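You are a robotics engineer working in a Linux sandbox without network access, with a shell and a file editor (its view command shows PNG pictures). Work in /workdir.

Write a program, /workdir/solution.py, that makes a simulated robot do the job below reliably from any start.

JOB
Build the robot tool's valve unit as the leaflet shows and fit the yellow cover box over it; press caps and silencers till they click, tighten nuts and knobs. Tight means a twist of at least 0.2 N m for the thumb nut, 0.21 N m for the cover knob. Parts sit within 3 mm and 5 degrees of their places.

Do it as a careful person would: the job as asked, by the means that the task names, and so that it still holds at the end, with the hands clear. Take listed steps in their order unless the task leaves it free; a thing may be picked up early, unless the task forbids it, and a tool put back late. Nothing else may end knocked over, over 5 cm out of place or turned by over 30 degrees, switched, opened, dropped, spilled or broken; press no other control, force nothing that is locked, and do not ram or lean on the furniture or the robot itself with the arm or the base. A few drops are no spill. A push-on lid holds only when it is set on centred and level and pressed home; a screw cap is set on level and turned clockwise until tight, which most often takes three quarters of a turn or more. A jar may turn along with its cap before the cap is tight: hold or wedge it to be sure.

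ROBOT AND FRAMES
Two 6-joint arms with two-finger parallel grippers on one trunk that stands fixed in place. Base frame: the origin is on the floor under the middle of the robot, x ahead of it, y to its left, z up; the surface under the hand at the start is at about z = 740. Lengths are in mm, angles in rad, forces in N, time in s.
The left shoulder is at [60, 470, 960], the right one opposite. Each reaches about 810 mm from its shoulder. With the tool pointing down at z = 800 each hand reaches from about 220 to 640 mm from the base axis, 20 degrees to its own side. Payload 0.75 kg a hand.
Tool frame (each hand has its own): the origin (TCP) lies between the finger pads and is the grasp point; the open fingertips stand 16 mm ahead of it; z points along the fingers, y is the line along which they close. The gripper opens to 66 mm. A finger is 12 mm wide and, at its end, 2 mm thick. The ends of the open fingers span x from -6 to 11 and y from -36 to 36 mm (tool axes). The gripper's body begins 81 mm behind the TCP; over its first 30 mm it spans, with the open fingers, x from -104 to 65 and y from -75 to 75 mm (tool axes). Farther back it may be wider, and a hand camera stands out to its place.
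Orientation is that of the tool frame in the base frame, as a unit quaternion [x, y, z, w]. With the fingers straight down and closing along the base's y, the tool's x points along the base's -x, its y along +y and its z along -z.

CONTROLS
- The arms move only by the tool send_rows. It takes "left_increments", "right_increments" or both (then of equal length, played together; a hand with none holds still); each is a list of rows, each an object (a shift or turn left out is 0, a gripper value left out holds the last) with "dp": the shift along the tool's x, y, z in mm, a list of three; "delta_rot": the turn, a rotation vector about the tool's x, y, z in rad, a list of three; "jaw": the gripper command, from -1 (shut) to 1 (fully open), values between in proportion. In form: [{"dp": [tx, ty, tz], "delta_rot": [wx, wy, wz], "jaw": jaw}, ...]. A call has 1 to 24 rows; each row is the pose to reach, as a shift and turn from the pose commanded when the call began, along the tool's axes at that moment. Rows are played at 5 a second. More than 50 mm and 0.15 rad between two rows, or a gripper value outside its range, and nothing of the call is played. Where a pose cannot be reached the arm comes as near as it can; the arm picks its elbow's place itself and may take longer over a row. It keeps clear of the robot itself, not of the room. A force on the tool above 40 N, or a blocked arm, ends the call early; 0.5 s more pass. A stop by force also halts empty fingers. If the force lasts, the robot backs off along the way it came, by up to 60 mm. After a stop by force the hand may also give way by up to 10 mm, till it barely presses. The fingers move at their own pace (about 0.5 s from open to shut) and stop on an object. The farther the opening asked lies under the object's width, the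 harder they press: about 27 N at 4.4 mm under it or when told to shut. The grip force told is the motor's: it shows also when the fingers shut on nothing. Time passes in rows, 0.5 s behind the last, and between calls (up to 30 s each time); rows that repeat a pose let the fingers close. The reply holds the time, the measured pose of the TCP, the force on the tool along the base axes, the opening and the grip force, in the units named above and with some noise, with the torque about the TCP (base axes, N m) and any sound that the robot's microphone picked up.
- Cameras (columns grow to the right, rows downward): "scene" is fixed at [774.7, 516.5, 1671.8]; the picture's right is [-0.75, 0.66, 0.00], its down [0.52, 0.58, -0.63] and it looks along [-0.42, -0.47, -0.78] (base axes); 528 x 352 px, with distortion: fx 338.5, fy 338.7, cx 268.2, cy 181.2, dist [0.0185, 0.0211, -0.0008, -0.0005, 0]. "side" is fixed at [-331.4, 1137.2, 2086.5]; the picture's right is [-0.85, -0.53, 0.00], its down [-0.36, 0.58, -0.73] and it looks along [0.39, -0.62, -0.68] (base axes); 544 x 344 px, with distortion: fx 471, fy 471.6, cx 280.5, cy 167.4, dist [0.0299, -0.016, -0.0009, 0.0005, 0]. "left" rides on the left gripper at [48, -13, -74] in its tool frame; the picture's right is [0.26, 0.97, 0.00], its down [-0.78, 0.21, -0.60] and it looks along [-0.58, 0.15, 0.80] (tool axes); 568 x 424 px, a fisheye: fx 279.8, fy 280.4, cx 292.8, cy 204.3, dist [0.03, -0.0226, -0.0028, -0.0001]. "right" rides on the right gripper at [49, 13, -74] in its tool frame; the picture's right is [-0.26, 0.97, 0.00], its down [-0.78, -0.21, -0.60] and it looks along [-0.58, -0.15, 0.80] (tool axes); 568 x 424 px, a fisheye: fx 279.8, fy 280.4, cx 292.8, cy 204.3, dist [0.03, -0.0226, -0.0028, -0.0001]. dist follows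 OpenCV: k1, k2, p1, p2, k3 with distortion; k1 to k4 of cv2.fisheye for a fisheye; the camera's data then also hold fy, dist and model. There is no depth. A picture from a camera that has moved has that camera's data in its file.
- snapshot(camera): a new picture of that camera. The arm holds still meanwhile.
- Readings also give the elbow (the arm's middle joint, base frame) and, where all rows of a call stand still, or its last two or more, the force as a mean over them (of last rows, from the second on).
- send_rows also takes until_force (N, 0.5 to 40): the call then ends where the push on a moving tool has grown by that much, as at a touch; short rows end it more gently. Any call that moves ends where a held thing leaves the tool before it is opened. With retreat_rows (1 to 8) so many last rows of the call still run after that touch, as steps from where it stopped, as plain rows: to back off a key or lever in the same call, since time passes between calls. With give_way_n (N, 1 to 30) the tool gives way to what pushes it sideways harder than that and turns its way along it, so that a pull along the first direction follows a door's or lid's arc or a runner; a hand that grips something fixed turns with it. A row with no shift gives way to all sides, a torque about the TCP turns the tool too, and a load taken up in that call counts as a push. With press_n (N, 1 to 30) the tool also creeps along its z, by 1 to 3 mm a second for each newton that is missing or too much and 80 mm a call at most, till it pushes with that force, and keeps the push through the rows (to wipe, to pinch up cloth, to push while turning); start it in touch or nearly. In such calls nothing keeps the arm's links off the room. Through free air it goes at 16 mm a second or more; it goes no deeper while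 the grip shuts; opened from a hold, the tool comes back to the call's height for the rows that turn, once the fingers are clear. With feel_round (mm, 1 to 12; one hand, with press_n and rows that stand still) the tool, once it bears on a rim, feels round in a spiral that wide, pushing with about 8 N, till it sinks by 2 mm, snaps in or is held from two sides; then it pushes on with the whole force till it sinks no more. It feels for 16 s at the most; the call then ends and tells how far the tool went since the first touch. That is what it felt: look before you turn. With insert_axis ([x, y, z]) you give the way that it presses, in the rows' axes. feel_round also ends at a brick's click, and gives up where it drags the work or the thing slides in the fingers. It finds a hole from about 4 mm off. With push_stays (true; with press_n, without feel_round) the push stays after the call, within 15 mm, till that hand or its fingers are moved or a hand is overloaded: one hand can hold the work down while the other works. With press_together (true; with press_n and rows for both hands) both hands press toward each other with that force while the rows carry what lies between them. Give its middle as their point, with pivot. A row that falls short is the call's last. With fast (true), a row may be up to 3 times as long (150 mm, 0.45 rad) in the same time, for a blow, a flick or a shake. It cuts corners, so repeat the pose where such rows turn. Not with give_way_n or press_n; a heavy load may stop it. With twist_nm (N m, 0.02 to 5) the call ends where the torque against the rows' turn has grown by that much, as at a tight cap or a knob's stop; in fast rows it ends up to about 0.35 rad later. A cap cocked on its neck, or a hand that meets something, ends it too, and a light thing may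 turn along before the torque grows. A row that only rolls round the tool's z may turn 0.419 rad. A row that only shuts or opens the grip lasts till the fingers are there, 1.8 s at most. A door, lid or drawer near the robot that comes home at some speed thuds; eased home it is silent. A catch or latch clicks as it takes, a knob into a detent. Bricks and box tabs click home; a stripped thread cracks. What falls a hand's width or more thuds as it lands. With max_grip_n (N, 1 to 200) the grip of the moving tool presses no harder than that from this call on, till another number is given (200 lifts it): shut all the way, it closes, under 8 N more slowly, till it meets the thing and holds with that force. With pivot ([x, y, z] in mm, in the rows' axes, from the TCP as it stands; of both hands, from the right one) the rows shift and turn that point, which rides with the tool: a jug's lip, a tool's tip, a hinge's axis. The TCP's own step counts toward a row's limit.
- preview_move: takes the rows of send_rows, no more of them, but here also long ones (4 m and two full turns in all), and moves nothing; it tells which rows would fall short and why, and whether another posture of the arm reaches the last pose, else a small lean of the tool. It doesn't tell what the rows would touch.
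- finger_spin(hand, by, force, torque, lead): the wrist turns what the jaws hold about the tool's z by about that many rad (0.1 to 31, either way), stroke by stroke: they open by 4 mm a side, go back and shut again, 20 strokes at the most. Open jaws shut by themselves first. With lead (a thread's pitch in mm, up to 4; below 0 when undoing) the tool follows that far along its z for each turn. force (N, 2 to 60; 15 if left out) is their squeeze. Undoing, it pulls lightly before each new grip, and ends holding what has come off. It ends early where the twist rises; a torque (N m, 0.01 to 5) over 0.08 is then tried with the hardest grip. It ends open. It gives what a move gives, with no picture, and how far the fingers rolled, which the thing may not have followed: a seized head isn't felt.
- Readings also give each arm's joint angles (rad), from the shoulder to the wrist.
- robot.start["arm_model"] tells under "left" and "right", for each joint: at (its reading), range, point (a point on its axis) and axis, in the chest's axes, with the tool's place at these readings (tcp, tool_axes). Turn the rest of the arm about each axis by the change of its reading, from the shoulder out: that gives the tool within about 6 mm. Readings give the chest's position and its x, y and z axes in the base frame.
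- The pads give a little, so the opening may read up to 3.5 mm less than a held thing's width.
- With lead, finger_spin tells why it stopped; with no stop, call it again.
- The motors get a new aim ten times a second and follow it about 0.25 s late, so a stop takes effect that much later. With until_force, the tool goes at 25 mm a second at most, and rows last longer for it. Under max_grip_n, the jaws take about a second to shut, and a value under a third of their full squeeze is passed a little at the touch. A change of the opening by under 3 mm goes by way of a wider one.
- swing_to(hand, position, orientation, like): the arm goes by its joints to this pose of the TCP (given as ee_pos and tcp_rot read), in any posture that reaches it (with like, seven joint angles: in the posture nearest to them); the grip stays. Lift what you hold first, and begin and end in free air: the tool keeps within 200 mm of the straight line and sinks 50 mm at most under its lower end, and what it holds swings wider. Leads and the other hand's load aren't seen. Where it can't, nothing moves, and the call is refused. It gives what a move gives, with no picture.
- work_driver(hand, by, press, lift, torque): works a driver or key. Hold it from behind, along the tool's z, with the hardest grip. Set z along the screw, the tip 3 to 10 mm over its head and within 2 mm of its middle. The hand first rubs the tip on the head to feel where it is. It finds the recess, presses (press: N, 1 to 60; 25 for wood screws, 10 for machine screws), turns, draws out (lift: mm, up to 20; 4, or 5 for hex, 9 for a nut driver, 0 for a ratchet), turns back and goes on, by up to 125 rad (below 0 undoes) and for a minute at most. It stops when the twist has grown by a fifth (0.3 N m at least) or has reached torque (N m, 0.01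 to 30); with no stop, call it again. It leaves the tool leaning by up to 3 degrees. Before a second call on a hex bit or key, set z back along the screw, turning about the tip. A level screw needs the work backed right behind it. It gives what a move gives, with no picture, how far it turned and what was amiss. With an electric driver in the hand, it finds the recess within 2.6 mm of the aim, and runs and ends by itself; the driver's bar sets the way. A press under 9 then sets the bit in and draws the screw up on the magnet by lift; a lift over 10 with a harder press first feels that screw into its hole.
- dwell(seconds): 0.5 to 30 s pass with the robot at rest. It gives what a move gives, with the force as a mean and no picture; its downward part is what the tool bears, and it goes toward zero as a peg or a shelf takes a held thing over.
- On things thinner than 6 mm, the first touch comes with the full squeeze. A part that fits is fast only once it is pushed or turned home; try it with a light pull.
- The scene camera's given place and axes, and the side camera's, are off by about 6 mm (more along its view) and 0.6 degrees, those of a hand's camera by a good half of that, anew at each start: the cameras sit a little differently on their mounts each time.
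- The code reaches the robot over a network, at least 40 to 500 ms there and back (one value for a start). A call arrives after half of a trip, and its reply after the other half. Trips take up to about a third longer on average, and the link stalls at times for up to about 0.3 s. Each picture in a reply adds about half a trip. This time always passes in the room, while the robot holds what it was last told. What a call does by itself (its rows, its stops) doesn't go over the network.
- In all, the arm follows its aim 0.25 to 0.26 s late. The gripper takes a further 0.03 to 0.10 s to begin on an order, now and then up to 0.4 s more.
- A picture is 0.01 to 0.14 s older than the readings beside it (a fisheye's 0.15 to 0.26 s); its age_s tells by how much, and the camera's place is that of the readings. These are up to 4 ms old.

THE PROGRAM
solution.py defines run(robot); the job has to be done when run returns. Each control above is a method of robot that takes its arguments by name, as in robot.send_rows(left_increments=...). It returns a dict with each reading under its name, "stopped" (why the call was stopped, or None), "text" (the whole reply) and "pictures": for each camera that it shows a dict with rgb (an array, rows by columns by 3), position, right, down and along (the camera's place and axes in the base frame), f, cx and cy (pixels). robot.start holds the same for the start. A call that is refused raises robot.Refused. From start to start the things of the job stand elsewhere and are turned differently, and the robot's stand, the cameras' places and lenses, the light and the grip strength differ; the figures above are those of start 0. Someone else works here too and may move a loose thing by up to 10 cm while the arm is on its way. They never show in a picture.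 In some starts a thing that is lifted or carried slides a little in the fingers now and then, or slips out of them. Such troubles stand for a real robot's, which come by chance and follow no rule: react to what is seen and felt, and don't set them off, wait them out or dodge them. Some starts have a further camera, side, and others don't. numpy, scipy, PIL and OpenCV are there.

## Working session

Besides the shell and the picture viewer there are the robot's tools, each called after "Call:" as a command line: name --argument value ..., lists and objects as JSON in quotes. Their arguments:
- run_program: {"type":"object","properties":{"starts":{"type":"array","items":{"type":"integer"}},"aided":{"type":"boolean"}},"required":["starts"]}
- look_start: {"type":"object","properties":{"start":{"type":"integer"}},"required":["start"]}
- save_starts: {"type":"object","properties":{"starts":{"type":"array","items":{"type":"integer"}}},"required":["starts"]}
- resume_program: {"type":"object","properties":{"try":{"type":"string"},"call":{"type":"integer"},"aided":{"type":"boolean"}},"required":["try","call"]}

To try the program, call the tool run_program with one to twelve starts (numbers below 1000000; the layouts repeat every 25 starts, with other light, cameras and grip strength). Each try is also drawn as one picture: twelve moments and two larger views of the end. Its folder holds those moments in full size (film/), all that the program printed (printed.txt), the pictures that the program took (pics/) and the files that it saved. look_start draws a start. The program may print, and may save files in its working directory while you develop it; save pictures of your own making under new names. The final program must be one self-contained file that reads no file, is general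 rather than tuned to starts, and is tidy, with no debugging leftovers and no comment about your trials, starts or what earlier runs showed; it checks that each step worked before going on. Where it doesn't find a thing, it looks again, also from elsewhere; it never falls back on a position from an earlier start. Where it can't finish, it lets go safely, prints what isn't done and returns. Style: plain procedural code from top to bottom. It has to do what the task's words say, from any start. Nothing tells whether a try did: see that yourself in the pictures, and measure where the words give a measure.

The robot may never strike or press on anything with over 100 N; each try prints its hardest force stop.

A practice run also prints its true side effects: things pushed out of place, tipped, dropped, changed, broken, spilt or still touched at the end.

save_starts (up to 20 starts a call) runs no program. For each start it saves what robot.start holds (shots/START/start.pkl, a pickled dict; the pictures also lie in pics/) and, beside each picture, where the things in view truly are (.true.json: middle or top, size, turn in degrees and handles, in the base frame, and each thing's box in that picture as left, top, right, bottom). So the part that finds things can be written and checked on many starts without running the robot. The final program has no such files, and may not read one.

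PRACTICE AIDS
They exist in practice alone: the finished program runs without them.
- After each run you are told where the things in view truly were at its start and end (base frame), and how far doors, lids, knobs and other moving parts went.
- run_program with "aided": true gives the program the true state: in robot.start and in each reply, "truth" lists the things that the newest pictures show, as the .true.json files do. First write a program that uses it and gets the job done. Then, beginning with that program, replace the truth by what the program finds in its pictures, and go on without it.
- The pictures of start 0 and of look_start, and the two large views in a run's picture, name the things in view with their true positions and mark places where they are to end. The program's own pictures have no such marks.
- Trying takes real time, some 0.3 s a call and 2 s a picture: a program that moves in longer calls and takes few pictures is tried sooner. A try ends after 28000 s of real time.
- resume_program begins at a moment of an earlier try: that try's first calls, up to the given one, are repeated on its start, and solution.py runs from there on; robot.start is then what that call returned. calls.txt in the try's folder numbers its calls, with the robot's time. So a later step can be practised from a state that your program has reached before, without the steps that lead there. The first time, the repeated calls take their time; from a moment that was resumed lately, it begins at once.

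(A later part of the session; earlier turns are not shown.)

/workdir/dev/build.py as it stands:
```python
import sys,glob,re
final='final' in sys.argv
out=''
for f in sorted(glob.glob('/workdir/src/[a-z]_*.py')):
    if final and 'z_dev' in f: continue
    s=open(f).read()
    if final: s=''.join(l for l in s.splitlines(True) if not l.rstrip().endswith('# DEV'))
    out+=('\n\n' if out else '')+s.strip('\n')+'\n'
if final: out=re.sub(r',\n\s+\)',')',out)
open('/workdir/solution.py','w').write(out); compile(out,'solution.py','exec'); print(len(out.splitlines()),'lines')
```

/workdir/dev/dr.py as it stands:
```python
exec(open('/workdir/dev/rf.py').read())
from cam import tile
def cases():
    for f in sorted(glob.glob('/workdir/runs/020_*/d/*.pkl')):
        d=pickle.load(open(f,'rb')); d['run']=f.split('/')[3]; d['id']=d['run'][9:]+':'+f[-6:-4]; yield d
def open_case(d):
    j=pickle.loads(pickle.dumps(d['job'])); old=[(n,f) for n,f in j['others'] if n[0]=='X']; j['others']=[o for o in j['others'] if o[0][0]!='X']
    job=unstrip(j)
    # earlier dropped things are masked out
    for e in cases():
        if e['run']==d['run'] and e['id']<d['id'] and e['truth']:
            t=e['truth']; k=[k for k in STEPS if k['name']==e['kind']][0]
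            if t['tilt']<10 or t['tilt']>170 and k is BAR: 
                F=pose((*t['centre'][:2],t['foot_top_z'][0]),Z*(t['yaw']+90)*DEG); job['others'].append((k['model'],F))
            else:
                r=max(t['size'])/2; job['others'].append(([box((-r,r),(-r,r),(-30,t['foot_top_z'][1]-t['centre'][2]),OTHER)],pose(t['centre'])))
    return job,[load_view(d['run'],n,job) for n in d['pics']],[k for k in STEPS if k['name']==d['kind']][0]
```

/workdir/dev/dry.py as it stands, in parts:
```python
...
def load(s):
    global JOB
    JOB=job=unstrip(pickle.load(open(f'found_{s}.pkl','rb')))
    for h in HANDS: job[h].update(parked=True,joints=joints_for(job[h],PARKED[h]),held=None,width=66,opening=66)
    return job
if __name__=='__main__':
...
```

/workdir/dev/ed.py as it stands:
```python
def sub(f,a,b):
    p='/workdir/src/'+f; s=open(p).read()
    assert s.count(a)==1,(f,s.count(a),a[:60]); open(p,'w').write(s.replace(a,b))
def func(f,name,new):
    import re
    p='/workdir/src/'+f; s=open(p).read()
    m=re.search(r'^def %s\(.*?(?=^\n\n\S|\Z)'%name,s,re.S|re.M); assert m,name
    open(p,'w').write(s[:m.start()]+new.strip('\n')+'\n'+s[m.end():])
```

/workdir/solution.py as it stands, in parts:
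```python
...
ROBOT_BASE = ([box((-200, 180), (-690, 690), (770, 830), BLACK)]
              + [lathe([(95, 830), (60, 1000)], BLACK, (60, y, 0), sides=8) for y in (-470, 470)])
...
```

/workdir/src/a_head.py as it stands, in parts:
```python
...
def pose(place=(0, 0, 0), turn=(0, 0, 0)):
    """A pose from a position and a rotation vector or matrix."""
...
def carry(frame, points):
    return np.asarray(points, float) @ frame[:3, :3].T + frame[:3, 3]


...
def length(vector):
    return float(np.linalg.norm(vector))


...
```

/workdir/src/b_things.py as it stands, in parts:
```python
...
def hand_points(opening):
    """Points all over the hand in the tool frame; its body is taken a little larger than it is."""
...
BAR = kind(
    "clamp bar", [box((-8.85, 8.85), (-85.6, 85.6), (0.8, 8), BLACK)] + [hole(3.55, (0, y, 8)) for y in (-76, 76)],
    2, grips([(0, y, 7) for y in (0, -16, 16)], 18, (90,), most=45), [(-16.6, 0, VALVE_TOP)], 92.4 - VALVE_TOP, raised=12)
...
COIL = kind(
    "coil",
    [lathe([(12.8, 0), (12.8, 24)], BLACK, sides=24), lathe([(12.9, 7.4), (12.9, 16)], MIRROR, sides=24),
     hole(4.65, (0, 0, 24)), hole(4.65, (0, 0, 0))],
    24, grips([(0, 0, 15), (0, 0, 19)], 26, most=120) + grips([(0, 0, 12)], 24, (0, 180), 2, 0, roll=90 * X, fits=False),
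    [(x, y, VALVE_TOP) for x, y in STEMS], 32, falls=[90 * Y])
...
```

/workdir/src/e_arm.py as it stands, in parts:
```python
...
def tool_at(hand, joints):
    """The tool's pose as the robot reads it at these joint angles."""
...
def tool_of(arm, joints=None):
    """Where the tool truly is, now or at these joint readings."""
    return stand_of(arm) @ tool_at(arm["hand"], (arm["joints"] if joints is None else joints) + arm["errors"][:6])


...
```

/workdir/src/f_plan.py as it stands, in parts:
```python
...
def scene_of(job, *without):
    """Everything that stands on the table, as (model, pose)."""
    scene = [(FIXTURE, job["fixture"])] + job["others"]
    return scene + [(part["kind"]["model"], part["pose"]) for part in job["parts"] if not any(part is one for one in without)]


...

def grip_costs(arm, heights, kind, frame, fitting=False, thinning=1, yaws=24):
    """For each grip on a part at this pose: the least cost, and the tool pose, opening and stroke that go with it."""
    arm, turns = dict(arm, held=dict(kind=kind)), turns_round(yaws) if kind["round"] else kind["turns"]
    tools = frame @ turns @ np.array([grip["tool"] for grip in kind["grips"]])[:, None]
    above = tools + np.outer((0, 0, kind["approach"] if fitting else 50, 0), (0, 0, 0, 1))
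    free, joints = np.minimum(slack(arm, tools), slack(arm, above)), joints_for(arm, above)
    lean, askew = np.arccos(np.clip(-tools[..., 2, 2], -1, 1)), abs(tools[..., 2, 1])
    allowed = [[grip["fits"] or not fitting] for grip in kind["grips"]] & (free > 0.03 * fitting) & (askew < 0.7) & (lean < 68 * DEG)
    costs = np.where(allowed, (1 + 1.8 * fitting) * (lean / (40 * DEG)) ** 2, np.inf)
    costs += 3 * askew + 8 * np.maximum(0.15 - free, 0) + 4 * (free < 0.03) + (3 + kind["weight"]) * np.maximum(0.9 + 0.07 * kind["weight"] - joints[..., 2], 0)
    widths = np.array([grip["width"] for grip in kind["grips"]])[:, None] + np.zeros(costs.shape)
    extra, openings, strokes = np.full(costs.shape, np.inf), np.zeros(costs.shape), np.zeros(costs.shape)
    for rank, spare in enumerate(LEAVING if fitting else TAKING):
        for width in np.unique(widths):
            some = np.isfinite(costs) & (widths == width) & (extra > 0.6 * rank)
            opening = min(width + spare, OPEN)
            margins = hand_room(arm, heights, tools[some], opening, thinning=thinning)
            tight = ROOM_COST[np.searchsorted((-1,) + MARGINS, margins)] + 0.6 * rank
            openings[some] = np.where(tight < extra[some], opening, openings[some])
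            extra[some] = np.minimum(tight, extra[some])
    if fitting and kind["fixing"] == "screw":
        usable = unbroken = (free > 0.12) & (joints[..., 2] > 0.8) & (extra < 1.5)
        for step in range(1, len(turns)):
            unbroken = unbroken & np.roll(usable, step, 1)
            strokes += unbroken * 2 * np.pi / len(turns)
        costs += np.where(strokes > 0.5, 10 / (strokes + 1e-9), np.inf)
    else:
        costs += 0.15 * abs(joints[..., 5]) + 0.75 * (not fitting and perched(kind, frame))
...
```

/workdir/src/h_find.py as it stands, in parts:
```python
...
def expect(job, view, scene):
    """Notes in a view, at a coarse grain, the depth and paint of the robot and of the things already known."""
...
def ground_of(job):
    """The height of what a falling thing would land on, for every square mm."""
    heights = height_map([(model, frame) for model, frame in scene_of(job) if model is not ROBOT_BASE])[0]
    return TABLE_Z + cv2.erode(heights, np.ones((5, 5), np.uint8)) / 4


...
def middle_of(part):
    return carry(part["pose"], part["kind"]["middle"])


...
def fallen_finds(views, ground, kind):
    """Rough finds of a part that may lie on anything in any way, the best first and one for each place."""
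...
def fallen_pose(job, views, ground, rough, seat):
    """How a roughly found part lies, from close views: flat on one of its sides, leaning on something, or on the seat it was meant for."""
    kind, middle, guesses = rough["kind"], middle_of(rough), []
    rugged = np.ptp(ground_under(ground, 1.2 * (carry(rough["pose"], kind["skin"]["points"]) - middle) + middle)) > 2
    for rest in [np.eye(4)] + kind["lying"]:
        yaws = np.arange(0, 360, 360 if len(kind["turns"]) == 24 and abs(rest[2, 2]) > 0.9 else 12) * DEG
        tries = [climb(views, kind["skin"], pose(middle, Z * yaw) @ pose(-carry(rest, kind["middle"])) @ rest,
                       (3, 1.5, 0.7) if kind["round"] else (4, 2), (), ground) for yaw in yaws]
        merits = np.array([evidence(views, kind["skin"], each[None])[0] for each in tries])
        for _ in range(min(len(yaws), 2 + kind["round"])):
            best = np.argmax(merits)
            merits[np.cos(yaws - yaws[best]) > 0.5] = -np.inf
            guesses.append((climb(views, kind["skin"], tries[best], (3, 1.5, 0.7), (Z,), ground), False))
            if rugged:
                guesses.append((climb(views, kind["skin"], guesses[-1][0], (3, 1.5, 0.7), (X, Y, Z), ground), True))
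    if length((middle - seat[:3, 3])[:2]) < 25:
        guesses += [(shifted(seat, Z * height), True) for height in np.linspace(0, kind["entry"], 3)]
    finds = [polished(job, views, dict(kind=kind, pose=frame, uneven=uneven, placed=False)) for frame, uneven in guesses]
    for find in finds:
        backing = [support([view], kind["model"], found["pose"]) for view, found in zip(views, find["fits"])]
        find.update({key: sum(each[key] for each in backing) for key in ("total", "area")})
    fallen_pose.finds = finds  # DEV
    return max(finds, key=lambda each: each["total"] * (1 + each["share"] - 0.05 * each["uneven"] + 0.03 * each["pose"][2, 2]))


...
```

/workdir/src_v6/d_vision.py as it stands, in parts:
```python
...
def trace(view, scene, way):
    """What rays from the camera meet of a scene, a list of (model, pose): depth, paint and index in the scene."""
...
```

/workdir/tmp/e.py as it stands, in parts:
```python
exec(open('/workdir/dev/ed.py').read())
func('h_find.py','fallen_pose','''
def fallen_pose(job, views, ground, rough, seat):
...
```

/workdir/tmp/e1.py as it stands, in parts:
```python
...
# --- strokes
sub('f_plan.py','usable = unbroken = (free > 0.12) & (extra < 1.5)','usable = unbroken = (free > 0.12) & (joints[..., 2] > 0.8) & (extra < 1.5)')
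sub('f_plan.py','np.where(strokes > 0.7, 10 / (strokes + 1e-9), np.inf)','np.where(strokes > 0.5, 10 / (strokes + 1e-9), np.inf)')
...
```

```bash
cd /workdir && cat > tmp/t.py <<'EOF'
exec(open('/workdir/dev/dr.py').read())
out=[]
for d in cases():
    t=d['truth']
    if not t: continue
    job,views,kind=open_case(d)
    if len(views)<=3: continue
    for v in views: expect(job,v,scene_of(job))
    ground=ground_of(job); R=[r for r in fallen_finds(views[:3],ground,kind) if length(middle_of(r)-t['centre'])<20]
    if not R: continue
    fallen_pose(job,views[3:],ground,R[0],pose()); rows=[]
    for g in S.fallen_pose.finds:
        tilt=np.degrees(np.arccos(np.clip(g['pose'][2,2],-1,1))); dt=abs(tilt-t['tilt']); dt=min(dt,abs(180-tilt-t['tilt'])) if kind in(BAR,COIL) else dt
        rows.append((g['total'],g['share'],sum(f['count'] for f in g['fits']),g['uneven'],g['pose'][2,2],dt<8 and length(middle_of(g)-t['centre'])<4))
    out.append((d['id'],d['kind'],np.array(rows,float)))
pickle.dump(out,open('/workdir/tmp/rank.pkl','wb'))
EOF
python tmp/t.py; cat > tmp/t2.py <<'EOF'
import pickle,numpy as np,itertools
D=pickle.load(open('/workdir/tmp/rank.pkl','rb'))
for a,c,b in itertools.product((1,.4),(0,.2,.4),(0,.02)):
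    m=[]
    for i,k,r in D:
        s=np.log(r[:,0].clip(1))+np.log(a+r[:,1])+c*np.log(r[:,2]+1)-.03*r[:,3]+b*r[:,4]
        if r[:,5].any() and not r[:,5].all(): m.append((s[r[:,5]>0].max()-s[r[:,5]==0].max(),i,k[-5:]))
    m.sort(); print(a,c,b,' '.join('%s %s %.3f;'%(k,i,v) for v,i,k in m[:7]))
EOF
python tmp/t2.py
```

```text
1 0 0 cap 16:16 0.001; cap 7:11 0.045; p bar 7:07 0.092; p bar 16:06 0.104; b nut 7:03 0.104; p bar 15:01 0.112; valve 15:15 0.113;
1 0 0.02 cap 16:16 -0.039; cap 7:11 0.005; p bar 7:07 0.092; p bar 16:06 0.104; b nut 7:03 0.110; p bar 15:01 0.112; valve 15:15 0.116;
1 0.2 0 p bar 7:07 0.111; p bar 16:06 0.146; cap 16:16 0.150; valve 15:15 0.173; b nut 7:03 0.175; cap 16:07 0.185; p bar 15:01 0.192;
1 0.2 0.02 cap 16:16 0.110; p bar 7:07 0.111; p bar 16:06 0.146; cap 7:11 0.163; valve 15:15 0.176; b nut 7:03 0.181; p bar 15:01 0.192;
1 0.4 0 cap 16:07 0.100; p bar 7:07 0.129; cap 2:05 0.152; cap 2:06 0.173; p bar 16:06 0.188; cap 15:10 0.195; cap 7:09 0.210;
1 0.4 0.02 p bar 7:07 0.129; cap 16:07 0.140; p bar 16:06 0.188; cap 2:05 0.192; cap 2:06 0.213; cap 15:10 0.235; valve 15:15 0.237;
0.4 0 0 cap 16:16 0.015; cap 7:11 0.073; p bar 7:07 0.110; p bar 16:06 0.145; b nut 7:03 0.160; block 7:04 0.187; b nut 7:16 0.191;
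0.4 0 0.02 cap 16:16 -0.025; cap 7:11 0.033; p bar 7:07 0.110; p bar 16:06 0.145; b nut 7:03 0.165; block 7:04 0.187; b nut 7:16 0.197;
0.4 0.2 0 p bar 7:07 0.128; cap 16:16 0.164; p bar 16:06 0.187; b nut 7:03 0.231; cap 7:11 0.231; block 7:04 0.240; cap 16:07 0.258;
0.4 0.2 0.02 cap 16:16 0.124; p bar 7:07 0.128; p bar 16:06 0.187; cap 7:11 0.191; b nut 7:03 0.236; block 7:04 0.240; valve 15:15 0.261;
0.4 0.4 0 p bar 7:07 0.146; cap 16:07 0.173; p bar 16:06 0.230; cap 2:05 0.231; cap 2:06 0.255; cap 15:10 0.268; block 7:04 0.293;
0.4 0.4 0.02 p bar 7:07 0.146; cap 16:07 0.213; p bar 16:06 0.230; cap 2:05 0.271; cap 16:16 0.273; block 7:04 0.293; cap 2:06 0.295;
```

```bash
cd /workdir && python - <<'EOF'
exec(open('/workdir/dev/ed.py').read())
sub('h_find.py','''        find.update({key: sum(each[key] for each in backing) for key in ("total", "area")})
''','''        find.update({key: sum(each[key] for each in backing) for key in ("total", "area")})
        edges = (0.4 + find["share"]) * (1 + sum(found["count"] for found in find["fits"])) ** 0.3
        find["merit"] = find["total"] * edges * (1 - 0.03 * find["uneven"] + 0.01 * find["pose"][2, 2])
''')
sub('h_find.py','''key=lambda each: each["total"] * (1 + each["share"] - 0.05 * each["uneven"] + 0.03 * each["pose"][2, 2]))''','''key=lambda each: each["merit"])''')
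EOF
python dev/build.py; grep -h -B1 -A1 "out of reach" runs/025_start40[125]/trace.txt | sed "s/  */ /g; s/\[ /[/g; s/ \]/]/g" | cut -c1-420
```

```text
2142 lines
 #602 t=1413 l 5 pick/come_down [252.8 72. 783.] off [0.7 0. 0.1] 0.5 deg F [2. -3. 4.] Tz -0.03 w 44.7 g 0.2 
 #603 t=1415 l 4 make_move/pick [249.2 70.6 766.] off [-2.9 -1.3 4.1] 0.2 deg F [1. -0. 3.] Tz -0.03 w 44.7 g 0.1 left hand out of reach, approached as far as the arm can: row 4 (row 4: the arm would meet the robot's body; short by 5.0 mm and 0.0 rad)
 #604 t=1416 l 1 make_move/pick [249.1 70.6 765.6] off [-3. -1.4 3.8] 0.1 deg F [0. -1. 4.] Tz -0.04 w 44.7 g 0.0 left hand out of reach, approached as far as the arm can: row 1 (row 1: the arm would meet the robot's body; short by 13.0 mm and 0.017 rad)
 #605 t=1417 l 1 ke_move/pick/set_fingers [248.9 70.3 765.5] off [-3.2 -1.6 3.6] 0.3 deg F [-1. 3. 6.] Tz -0.05 w 28.1 g 32.9 
--
 support 2.87 2502.0
 #415 t=966 r 5 pick/come_down [244.3 -127.6 790.4] off [-2.8 1.3 9.5] 0.2 deg F [-2. -3. 3.] Tz -0.01 w 42.1 g 0.1 right hand out of reach, approached as far as the arm can: row 5 (row 5: the arm would meet the robot's body; short by 10.0 mm and 0.0 rad)
 #416 t=967 r 4 pick/come_down [247.3 -132.3 775.9] off [0.2 -3.4 -4.9] 0.7 deg F [0. 2. 4.] Tz 0.03 w 42.1 g 0.1 
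--
 #419 t=972 r 4 pick/come_down [247.4 -127.5 781.1] off [0.3 1.4 0.2] 0.1 deg F [-0. 2. 5.] Tz 0.02 w 42.1 g 0.1 
 #420 t=973 r 4 make_move/pick [246.8 -129.2 766.1] off [-0.3 -0.3 6.3] 0.3 deg F [3. 2. 4.] Tz -0.04 w 42.1 g 0.0 right hand out of reach, approached as far as the arm can: row 4 (row 4: the arm would meet the robot's body; short by 7.0 mm and 0.0 rad)
 #421 t=974 r 1 make_move/pick [246.7 -129.4 765.9] off [-0.4 -0.5 6.1] 0.3 deg F [2. 2. 4.] Tz -0.1 w 42.1 g 0.1 right hand out of reach, approached as far as the arm can: row 1 (row 1: the arm would meet the robot's body; short by 13.0 mm and 0.017 rad)
 #422 t=975 r 1 ke_move/pick/set_fingers [246.6 -129.1 765.4] off [-0.5 -0.2 5.6] 0.1 deg F [3. 5. 7.] Tz -0.03 w 23.1 g 33.2 
--
 support 3.07 1278.0
 #470 t=1038 l 5 pick/come_down [243.4 450.6 787.] off [-0.3 -1. 4.8] 0.2 deg F [2. -0. 6.] Tz -0.1 w 33.6 g 0.1 left hand out of reach, approached as far as the arm can: row 5 (row 5: the arm would meet the robot's body; short by 4.0 mm and 0.0 rad)
 #471 t=1039 l 4 pick/come_down [239.8 452.6 779.7] off [-4. 0.9 -2.4] 0.9 deg F [2. -0. 5.] Tz -0.12 w 33.6 g 0.0 
 #472 t=1041 l 4 pick/come_down [243.1 450.8 781.6] off [-0.7 -0.8 -0.5] 0.7 deg F [2. 0. 6.] Tz 0.1 w 33.6 g 0.1 
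 #473 t=1042 l 3 make_move/pick [242.8 451.8 765.] off [-0.9 0.1 3.8] 0.4 deg F [0. 1. 6.] Tz 0.11 w 33.6 g 0.0 left hand out of reach, approached as far as the arm can: row 3 (row 3: the arm would meet the robot's body; short by 5.0 mm and 0.0 rad)
 #474 t=1043 l 1 make_move/pick [242.7 451.8 764.9] off [-1. 0.1 3.7] 0.4 deg F [0. 1. 6.] Tz 0.09 w 33.6 g 0.1 left hand out of reach, approached as far as the arm can: row 1 (row 1: the arm would meet the robot's body; short by 7.0 mm and 0.0 rad)
 #475 t=1044 l 1 ke_move/pick/set_fingers [243.3 452.2 764.8] off [-0.5 0.5 3.7] 0.5 deg F [2. 0. 8.] Tz 0.11 w 16.0 g 32.7 
```

```bash
cd /workdir && cat > tmp/t.py <<'EOF'
exec(open('/workdir/dev/rf.py').read())
import re
rows=[]
for r in sorted(glob.glob('/workdir/runs/02[1-5]_*')+glob.glob('/workdir/runs/01[89]_*')):
    cs=glob.glob(r+'/c/*.pkl')
    if not cs: continue
    j=pickle.load(open(max(cs,key=lambda p:int(p.split('/')[-1][:-4])),'rb'))
    tr={int(m[1]):m[0] for m in re.finditer(r'^  #(\d+) t=.*',open(r+'/trace.txt').read(),re.M)}
    bx=j['others'][0][1][0,3]
    for n,h,jt,cmd,goal,side,F,Tq in j.get('log',[]):
        if n not in tr: continue
        oor="robot's body" in tr[n]
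        P=hand_points(40); out=[]
        for T in (tool_at(h,cmd),tool_of(j[h],goal)):
            Q=carry(T,P); d=np.stack([Q[:,0]-180-bx,Q[:,2]-830,770-Q[:,2]],1); dist=np.linalg.norm(np.maximum(d,0),axis=1)+np.minimum(d.max(1),0); k=dist.argmin(); out+=[dist[k]]
        if oor or out[1]<12: rows.append((r[-12:],n,h[0],oor,round(out[0],1),round(out[1],1),P[k].round(),Q[k].round(),round(bx,1),tr[n].split()[4][-16:]))
last=None
for x in rows:
    if (x[0],x[3],x[1]//12)!=last: print(*x)
    last=(x[0],x[3],x[1]//12)
EOF
python tmp/t.py | cut -c1-150 | head -70
```

```text
018_start105 470 l False 8.2 10.6 [ 34. -49. -42.] [184. 458. 838.] -2.4 pick/travel
018_start105 472 l True 3.4 6.8 [ 34. -49. -42.] [184. 457. 824.] -2.4 pick/come_down
018_start105 473 l False 3.5 6.8 [ 34. -49. -42.] [184. 457. 824.] -2.4 pick/come_down
018_start105 475 l True 2.8 6.8 [ 34. -49. -42.] [184. 457. 803.] -2.4 make_move/pick
018_start105 477 l False 5.8 6.8 [ 34. -49. -42.] [184. 457. 803.] -2.4 pick/set_fingers
018_start105 579 l False 10.7 8.8 [-34. -65. -77.] [177.  86. 839.] -2.4 make_move/pick
018_start110 210 l False 13.4 11.9 [-30. -79. -77.] [174. 235. 842.] -5.0 make_move/pick
018_start110 492 r False 169.1 5.4 [ 33.  49. -42.] [179.  50. 833.] -5.0 pick/travel
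018_start110 493 r True 9.5 5.4 [ 33.  49. -42.] [179.  50. 833.] -5.0 pick/travel
018_start110 496 r False 1.3 3.5 [-15.  49. -46.] [179.  98. 830.] -5.0 pick/come_down
018_start112 75 l False 7.1 9.1 [-23. -79. -77.] [174. -26. 839.] -7.2 put/lower
018_start112 189 l True 11.3 10.6 [ 34. -49. -42.] [183. 420. 833.] -7.2 pick/come_down
018_start112 190 l False 11.5 10.6 [ 34. -49. -42.] [183. 420. 833.] -7.2 pick/come_down
018_start112 192 l False 10.9 10.0 [ 34. -49. -56.] [183. 420. 826.] -7.2 make_move/pick
018_start112 271 l False 9.9 3.6 [ 32. -75. -77.] [172. -79. 834.] -7.2 make_move/pick
018_start112 509 r False 8.9 11.2 [ 34.  49. -46.] [184. -59. 815.] -7.2 put/come_down
018_start112 512 r True -0.2 6.9 [  8.  79. -77.] [173. -18. 837.] -7.2 put/lower
018_start112 513 r False 15.9 6.9 [  8.  79. -77.] [173. -18. 837.] -7.2 t_go/set_fingers
018_start117 208 l False 8.0 9.7 [ 32. -68. -77.] [172.  73. 840.] -6.1 put/come_down
018_start117 209 l True -0.8 4.7 [ 32. -68. -77.] [172.  73. 835.] -6.1 put/lower
018_start117 210 l False 15.4 4.7 [ 32. -68. -77.] [172.  73. 835.] -6.1 t_go/set_fingers
018_start117 222 r False 16.2 4.7 [-34.  78. -77.] [161.  57. 835.] -6.1 make_move/pick
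018_start117 325 l True 9.6 9.7 [ 34. -49. -48.] [184.  50. 829.] -6.1 pick/come_down
018_start117 326 l False 10.2 9.7 [ 34. -49. -48.] [184.  50. 829.] -6.1 pick/come_down
018_start117 329 l True 6.0 6.9 [ 32. -60. -77.] [173.  45. 837.] -6.1 make_move/pick
018_start117 331 l False 11.1 6.9 [ 32. -60. -77.] [173.  45. 837.] -6.1 pick/set_fingers
018_start119 759 l True 6.8 6.7 [-27. -49. -42.] [183.  -7. 828.] -3.8 pick/come_down
018_start119 760 l False 8.1 6.7 [-27. -49. -42.] [183.  -7. 828.] -3.8 pick/come_down
018_start119 789 l False 1.3 8.7 [-15. -79. -77.] [182.  -3. 837.] -3.8 put/lower
018_start120 76 l False 18.9 11.6 [  8. -21.  16.] [186. 332. 792.] -5.5 pick/rise
018_start120 118 l False 5.0 8.7 [ 34. -49. -42.] [183. 368. 827.] -5.5 make_move/pick
018_start120 141 l False 8.5 9.4 [-34. -73. -77.] [167.   5. 839.] -5.5 make_move/pick
018_start120 203 l True 2.9 4.9 [ 32. -68. -77.] [171. 305. 835.] -5.5 make_move/pick
018_start120 204 l True 2.6 4.9 [ 32. -68. -77.] [171. 305. 835.] -5.5 make_move/pick
018_start120 205 l False 12.9 4.9 [ 32. -68. -77.] [171. 305. 835.] -5.5 pick/set_fingers
018_start121 442 l False 8.7 8.2 [ 23. -79. -77.] [174. 126. 838.] -3.6 make_move/pick
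018_start121 444 l False 11.3 8.2 [ 23. -79. -77.] [174. 126. 838.] -3.6 pick/set_fingers
018_start124 257 l False 18.4 6.9 [ 31. -79. -77.] [171. -68. 837.] -1.1 make_move/pick
018_start124 551 l False 13.8 10.1 [-15. -79. -77.] [187. 399. 835.] -1.1 make_move/pick
018_start124 552 l False 10.5 10.1 [-15. -79. -77.] [187. 399. 835.] -1.1 make_move/pick
021_start300 497 r False 91.3 11.4 [-31.  48. -42.] [ 188. -167.  838.] 0.1 pick/travel
021_start300 504 r False 8.7 7.9 [-31. -25. -69.] [188. -94. 830.] 0.1 pick/set_fingers
021_start300 521 r False 13.6 9.1 [ 51.   2. -72.] [182. -55. 839.] 0.1 make_move/pick
021_start302 246 r False 83.8 11.8 [-31.  48. -42.] [ 183. -207.  841.] -1.4 pick/travel
021_start302 252 r False 14.1 8.5 [-31.  48. -42.] [ 184. -209.  836.] -1.4 pick/rise
021_start303 225 l False 8.8 6.0 [  0.  79. -77.] [177. -73. 834.] -7.8 make_move/pick
021_start303 515 l False 8.9 11.1 [-15. -79. -77.] [177.  29. 840.] -7.8 make_move/pick
021_start303 516 l False 8.9 11.1 [-15. -79. -77.] [177.  29. 840.] -7.8 pick/set_fingers
021_start303 560 r True 3.4 7.4 [-30.  79. -77.] [172.  51. 837.] -7.8 put/lower
021_start303 561 r False 15.4 7.4 [-30.  79. -77.] [172.  51. 837.] -7.8 t_go/set_fingers
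021_start303 599 l True 12.9 14.4 [ 34. -49. -42.] [184.  20. 838.] -7.8 pick/travel
021_start303 601 l True 10.1 10.5 [ 34. -49. -42.] [183.  19. 825.] -7.8 pick/come_down
021_start303 602 l False 10.0 10.5 [ 34. -49. -42.] [183.  19. 825.] -7.8 pick/come_down
021_start304 245 l False 4.0 6.9 [-34. -65. -77.] [181. -37. 837.] 4.1 make_move/pick
021_start304 561 r False 16.7 10.2 [ 32.  68. -77.] [183. -32. 840.] 4.1 put/come_down
021_start304 611 l False 10.1 8.6 [-34. -73. -77.] [179. -22. 839.] 4.1 make_move/pick
021_start304 612 l False 10.1 8.6 [-34. -73. -77.] [179. -22. 839.] 4.1 pick/set_fingers
021_start306 407 l False 17.6 10.4 [ 31. -79. -77.] [184.  33. 839.] -1.1 make_move/pick
021_start306 408 l False 21.7 10.4 [ 31. -79. -77.] [184.  33. 839.] -1.1 make_move/pick
021_start306 438 l True 2.8 5.2 [ 19. -46. -39.] [183. 155. 833.] -1.1 pick/travel
021_start306 442 l False -1.7 1.5 [ 10. -49. -50.] [180. 145. 830.] -1.1 pick/come_down
021_start306 444 l False -1.2 1.5 [ 34. -49. -71.] [180. 169. 830.] -1.1 make_move/pick
021_start306 478 r False 9.0 7.6 [ 31.  79. -77.] [186. -71. 834.] -1.1 make_move/pick
021_start306 484 r False 6.9 10.0 [-15.  79. -77.] [181.  42. 840.] -1.1 put/lower
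021_start308 104 r False 12.3 12.0 [ 31.  79. -77.] [189. -69. 832.] -2.9 put/come_down
021_start314 521 l False 11.8 8.7 [ 32. -68. -77.] [173. 151. 839.] -4.5 make_move/pick
021_start316 94 l False 5.3 5.1 [ 31. -79. -77.] [184. -86. 834.] 0.3 put/come_down
021_start316 96 l False 5.4 5.1 [ 31. -79. -77.] [184. -86. 834.] 0.3 put/come_down
021_start316 273 r False 3.6 8.0 [ 32.  75. -77.] [177. -53. 838.] 0.3 put/lower
021_start316 285 l False 6.8 7.0 [ 32. -75. -77.] [180. -48. 837.] 0.3 make_move/pick
```

```bash
cd /workdir && python - <<'EOF'
exec(open('/workdir/dev/ed.py').read())
sub('f_plan.py','''def grip_costs(arm''','''def crowding(frames, points):
    """What it costs to come near the robot's own base, which the robot keeps about a centimetre from."""
    beyond = frames[:, ::2, :3] @ points.T + frames[:, ::2, 3:] - ROBOT_BASE[0]["corners"].max(0)[::2, None]
    return 0.3 * np.clip(11 - beyond.max(1).min(1), 0, 8)


def grip_costs(arm''')
sub('f_plan.py','''margins)] + 0.6 * rank
''','''margins)] + 0.6 * rank
            tight += crowding(tools[some], hand_points(round(opening))[::3 + 2 * thinning])
''')
EOF
python dev/build.py; python -c "
import solution as S; print(S.hand_points(40).shape)"; (python dev/dry.py 0 2 3 4 5 7 > tmp/d1.txt 2>&1 & python dev/dry.py 10 12 17 19 20 21 > tmp/d2.txt 2>&1; wait; cat tmp/d1.txt tmp/d2.txt | cut -c1-450)
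```

```text
2149 lines
(3368, 3)
Traceback (most recent call last):
  File "/workdir/dev/dry.py", line 44, in <module>
    if not S.install(job,k,seat): out.append('FAILED '+k['name'])
           ~~~~~~~~~^^^^^^^^^^^^
  File "/workdir/solution.py", line 2025, in install
    make_move(job, move, seat)
    ~~~~~~~~~^^^^^^^^^^^^^^^^^
  File "/workdir/solution.py", line 2005, in make_move
    if pick(job, move) and not put(job, move):
                               ~~~^^^^^^^^^^^
  File "/workdir/solution.py", line 1953, in put
    part["placed"] = job["clicked"]
                     ~~~^^^^^^^^^^^
KeyError: 'clicked'
Traceback (most recent call last):
  File "/workdir/dev/dry.py", line 44, in <module>
    if not S.install(job,k,seat): out.append('FAILED '+k['name'])
           ~~~~~~~~~^^^^^^^^^^^^
  File "/workdir/solution.py", line 2025, in install
    make_move(job, move, seat)
    ~~~~~~~~~^^^^^^^^^^^^^^^^^
  File "/workdir/solution.py", line 2005, in make_move
    if pick(job, move) and not put(job, move):
                               ~~~^^^^^^^^^^^
  File "/workdir/solution.py", line 1953, in put
    part["placed"] = job["clicked"]
                     ~~~^^^^^^^^^^^
KeyError: 'clicked'
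```

```bash
cd /workdir && sed -i "s/    return job$/    job['clicked']=True; return job/" dev/dry.py; (python dev/dry.py 0 2 3 4 5 7 > tmp/d1.txt 2>&1 & python dev/dry.py 10 12 17 19 20 21 > tmp/d2.txt 2>&1; wait; cat tmp/d1.txt tmp/d2.txt | cut -c1-450)
```

```text
Still running in the background as job /tmp/bash_jobs.1000/3bbace59b5c3 (pid 13334).
```

```bash
cd /workdir && cat tmp/d1.txt tmp/d2.txt | cut -c1-450
```

```text
0 [383. -50.] alve l8>8@360,190(9.0) | knob r0>0@230,-60(10.2)  elbow 1.15 81s
2 [383.  51.] alve l24>24(5.1) |  nut r16>16s195(5.3) | over r0>0@490,-230(13.5) | over r37>37(8.0)  elbow 1.00 68s
3 [428.   0.] alveL l30>40@270,190(8.5) | alveL l15>15@270,189(15.9) | alveL l55>35@260,-50(10.0) |  nut r24>24s210(7.1) | coil l45>45(7.0) | knob r0>0@240,0(9.1) | over r0>0@439,-290(12.8) | over r37>37(7.6)  elbow 1.04 114s
4 [440.   1.] alveL l24>24@249,-80(17.6) | alveL r50>40(7.7) | alve l45>45@249,-140(10.9) |  nut r35>35s150(8.7) | knob r8>8@300,-20(10.4) | over r0>0@430,-280(13.6) | over r37>37(8.2) | knob r8>8s135(5.3) elbow 1.02 147s
5 [433.  50.] alve l24>24(5.5) |  nut r16>16s150(5.6) | knob r35>35@240,129(11.8) | over r0>0@269,-110(12.5) | over l40>40(6.9) | knob r24>24s120(7.5) elbow 1.02 108s
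10 [430.   1.] ncerL l16>5@280,50(21.7) | ncerL l50>45(7.1) | alve l30>30(6.3) | knob r40>40@240,-60(12.8) | over r0>0@430,-279(13.0) | over r37>37(7.6)  elbow 1.02 79s
12 [428. 103.] ncerL l20>20@239,-70(14.5) | ncerL l50>45(7.0) | lock l40>40@300,-80(9.7) | knob l8>8@239,240(10.6) | over r0>0@269,-60(10.4) | knob r35>35s90(10.7) elbow 1.05 76s
17 [429.  -2.] alveL l40>50@270,-149(12.6) |  nut r24>24@280,140(9.4) |  nut r40>40@270,-250(11.6) | coil l40>40(6.4) | knob r8>8@240,29(8.9) | over r0>0@430,-290(12.9) | over r37>37(7.4)  elbow 1.03 110s
19 [432. 100.]  nut r24>24s105(8.6) | knob l24>24@240,239(9.7) | knob l40>40@239,120(11.9) | over r30>30@270,-170(17.7) | over r0>0@270,-60(10.6) | knob l30>30s90(10.2) elbow 1.03 127s
20 [380.   0.] alve l16>16(6.9) |  nut r16>16@230,-60(8.8) | knob l35>35@320,200(10.3) | over r0>0@400,-290(10.9) | over r33>33(5.2)  elbow 1.11 125s
```

```bash
cd /workdir && sleep 45; cat tmp/d1.txt tmp/d2.txt | cut -c1-450 | grep "^7\|^21"; python dev/build.py; cp -r src src_v7; df -h /workdir | tail -1; du -sh runs
```

```text
7 [ 383. -153.] alve l0>0@360,49(6.3) | alve l0>0@239,30(6.5) | coil l30>30@329,49(7.3) | cap l35>35(5.4) | cap l0>0@330,50(7.0) | knob r30>30s300(6.7) elbow 1.19 92s
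21 [429.  51.] alve l40>40(6.8) |  nut r0>0@290,-40(7.9) |  nut r8>8s165(5.1) | knob l8>8@350,250(8.1) | over r0>0@270,-110(13.0) | over l40>40(7.0) | knob r45>45s60(16.3) elbow 1.04 118s
2149 lines
/dev/vda        252G  7.4G   74G  10% /
5.7G	runs
```

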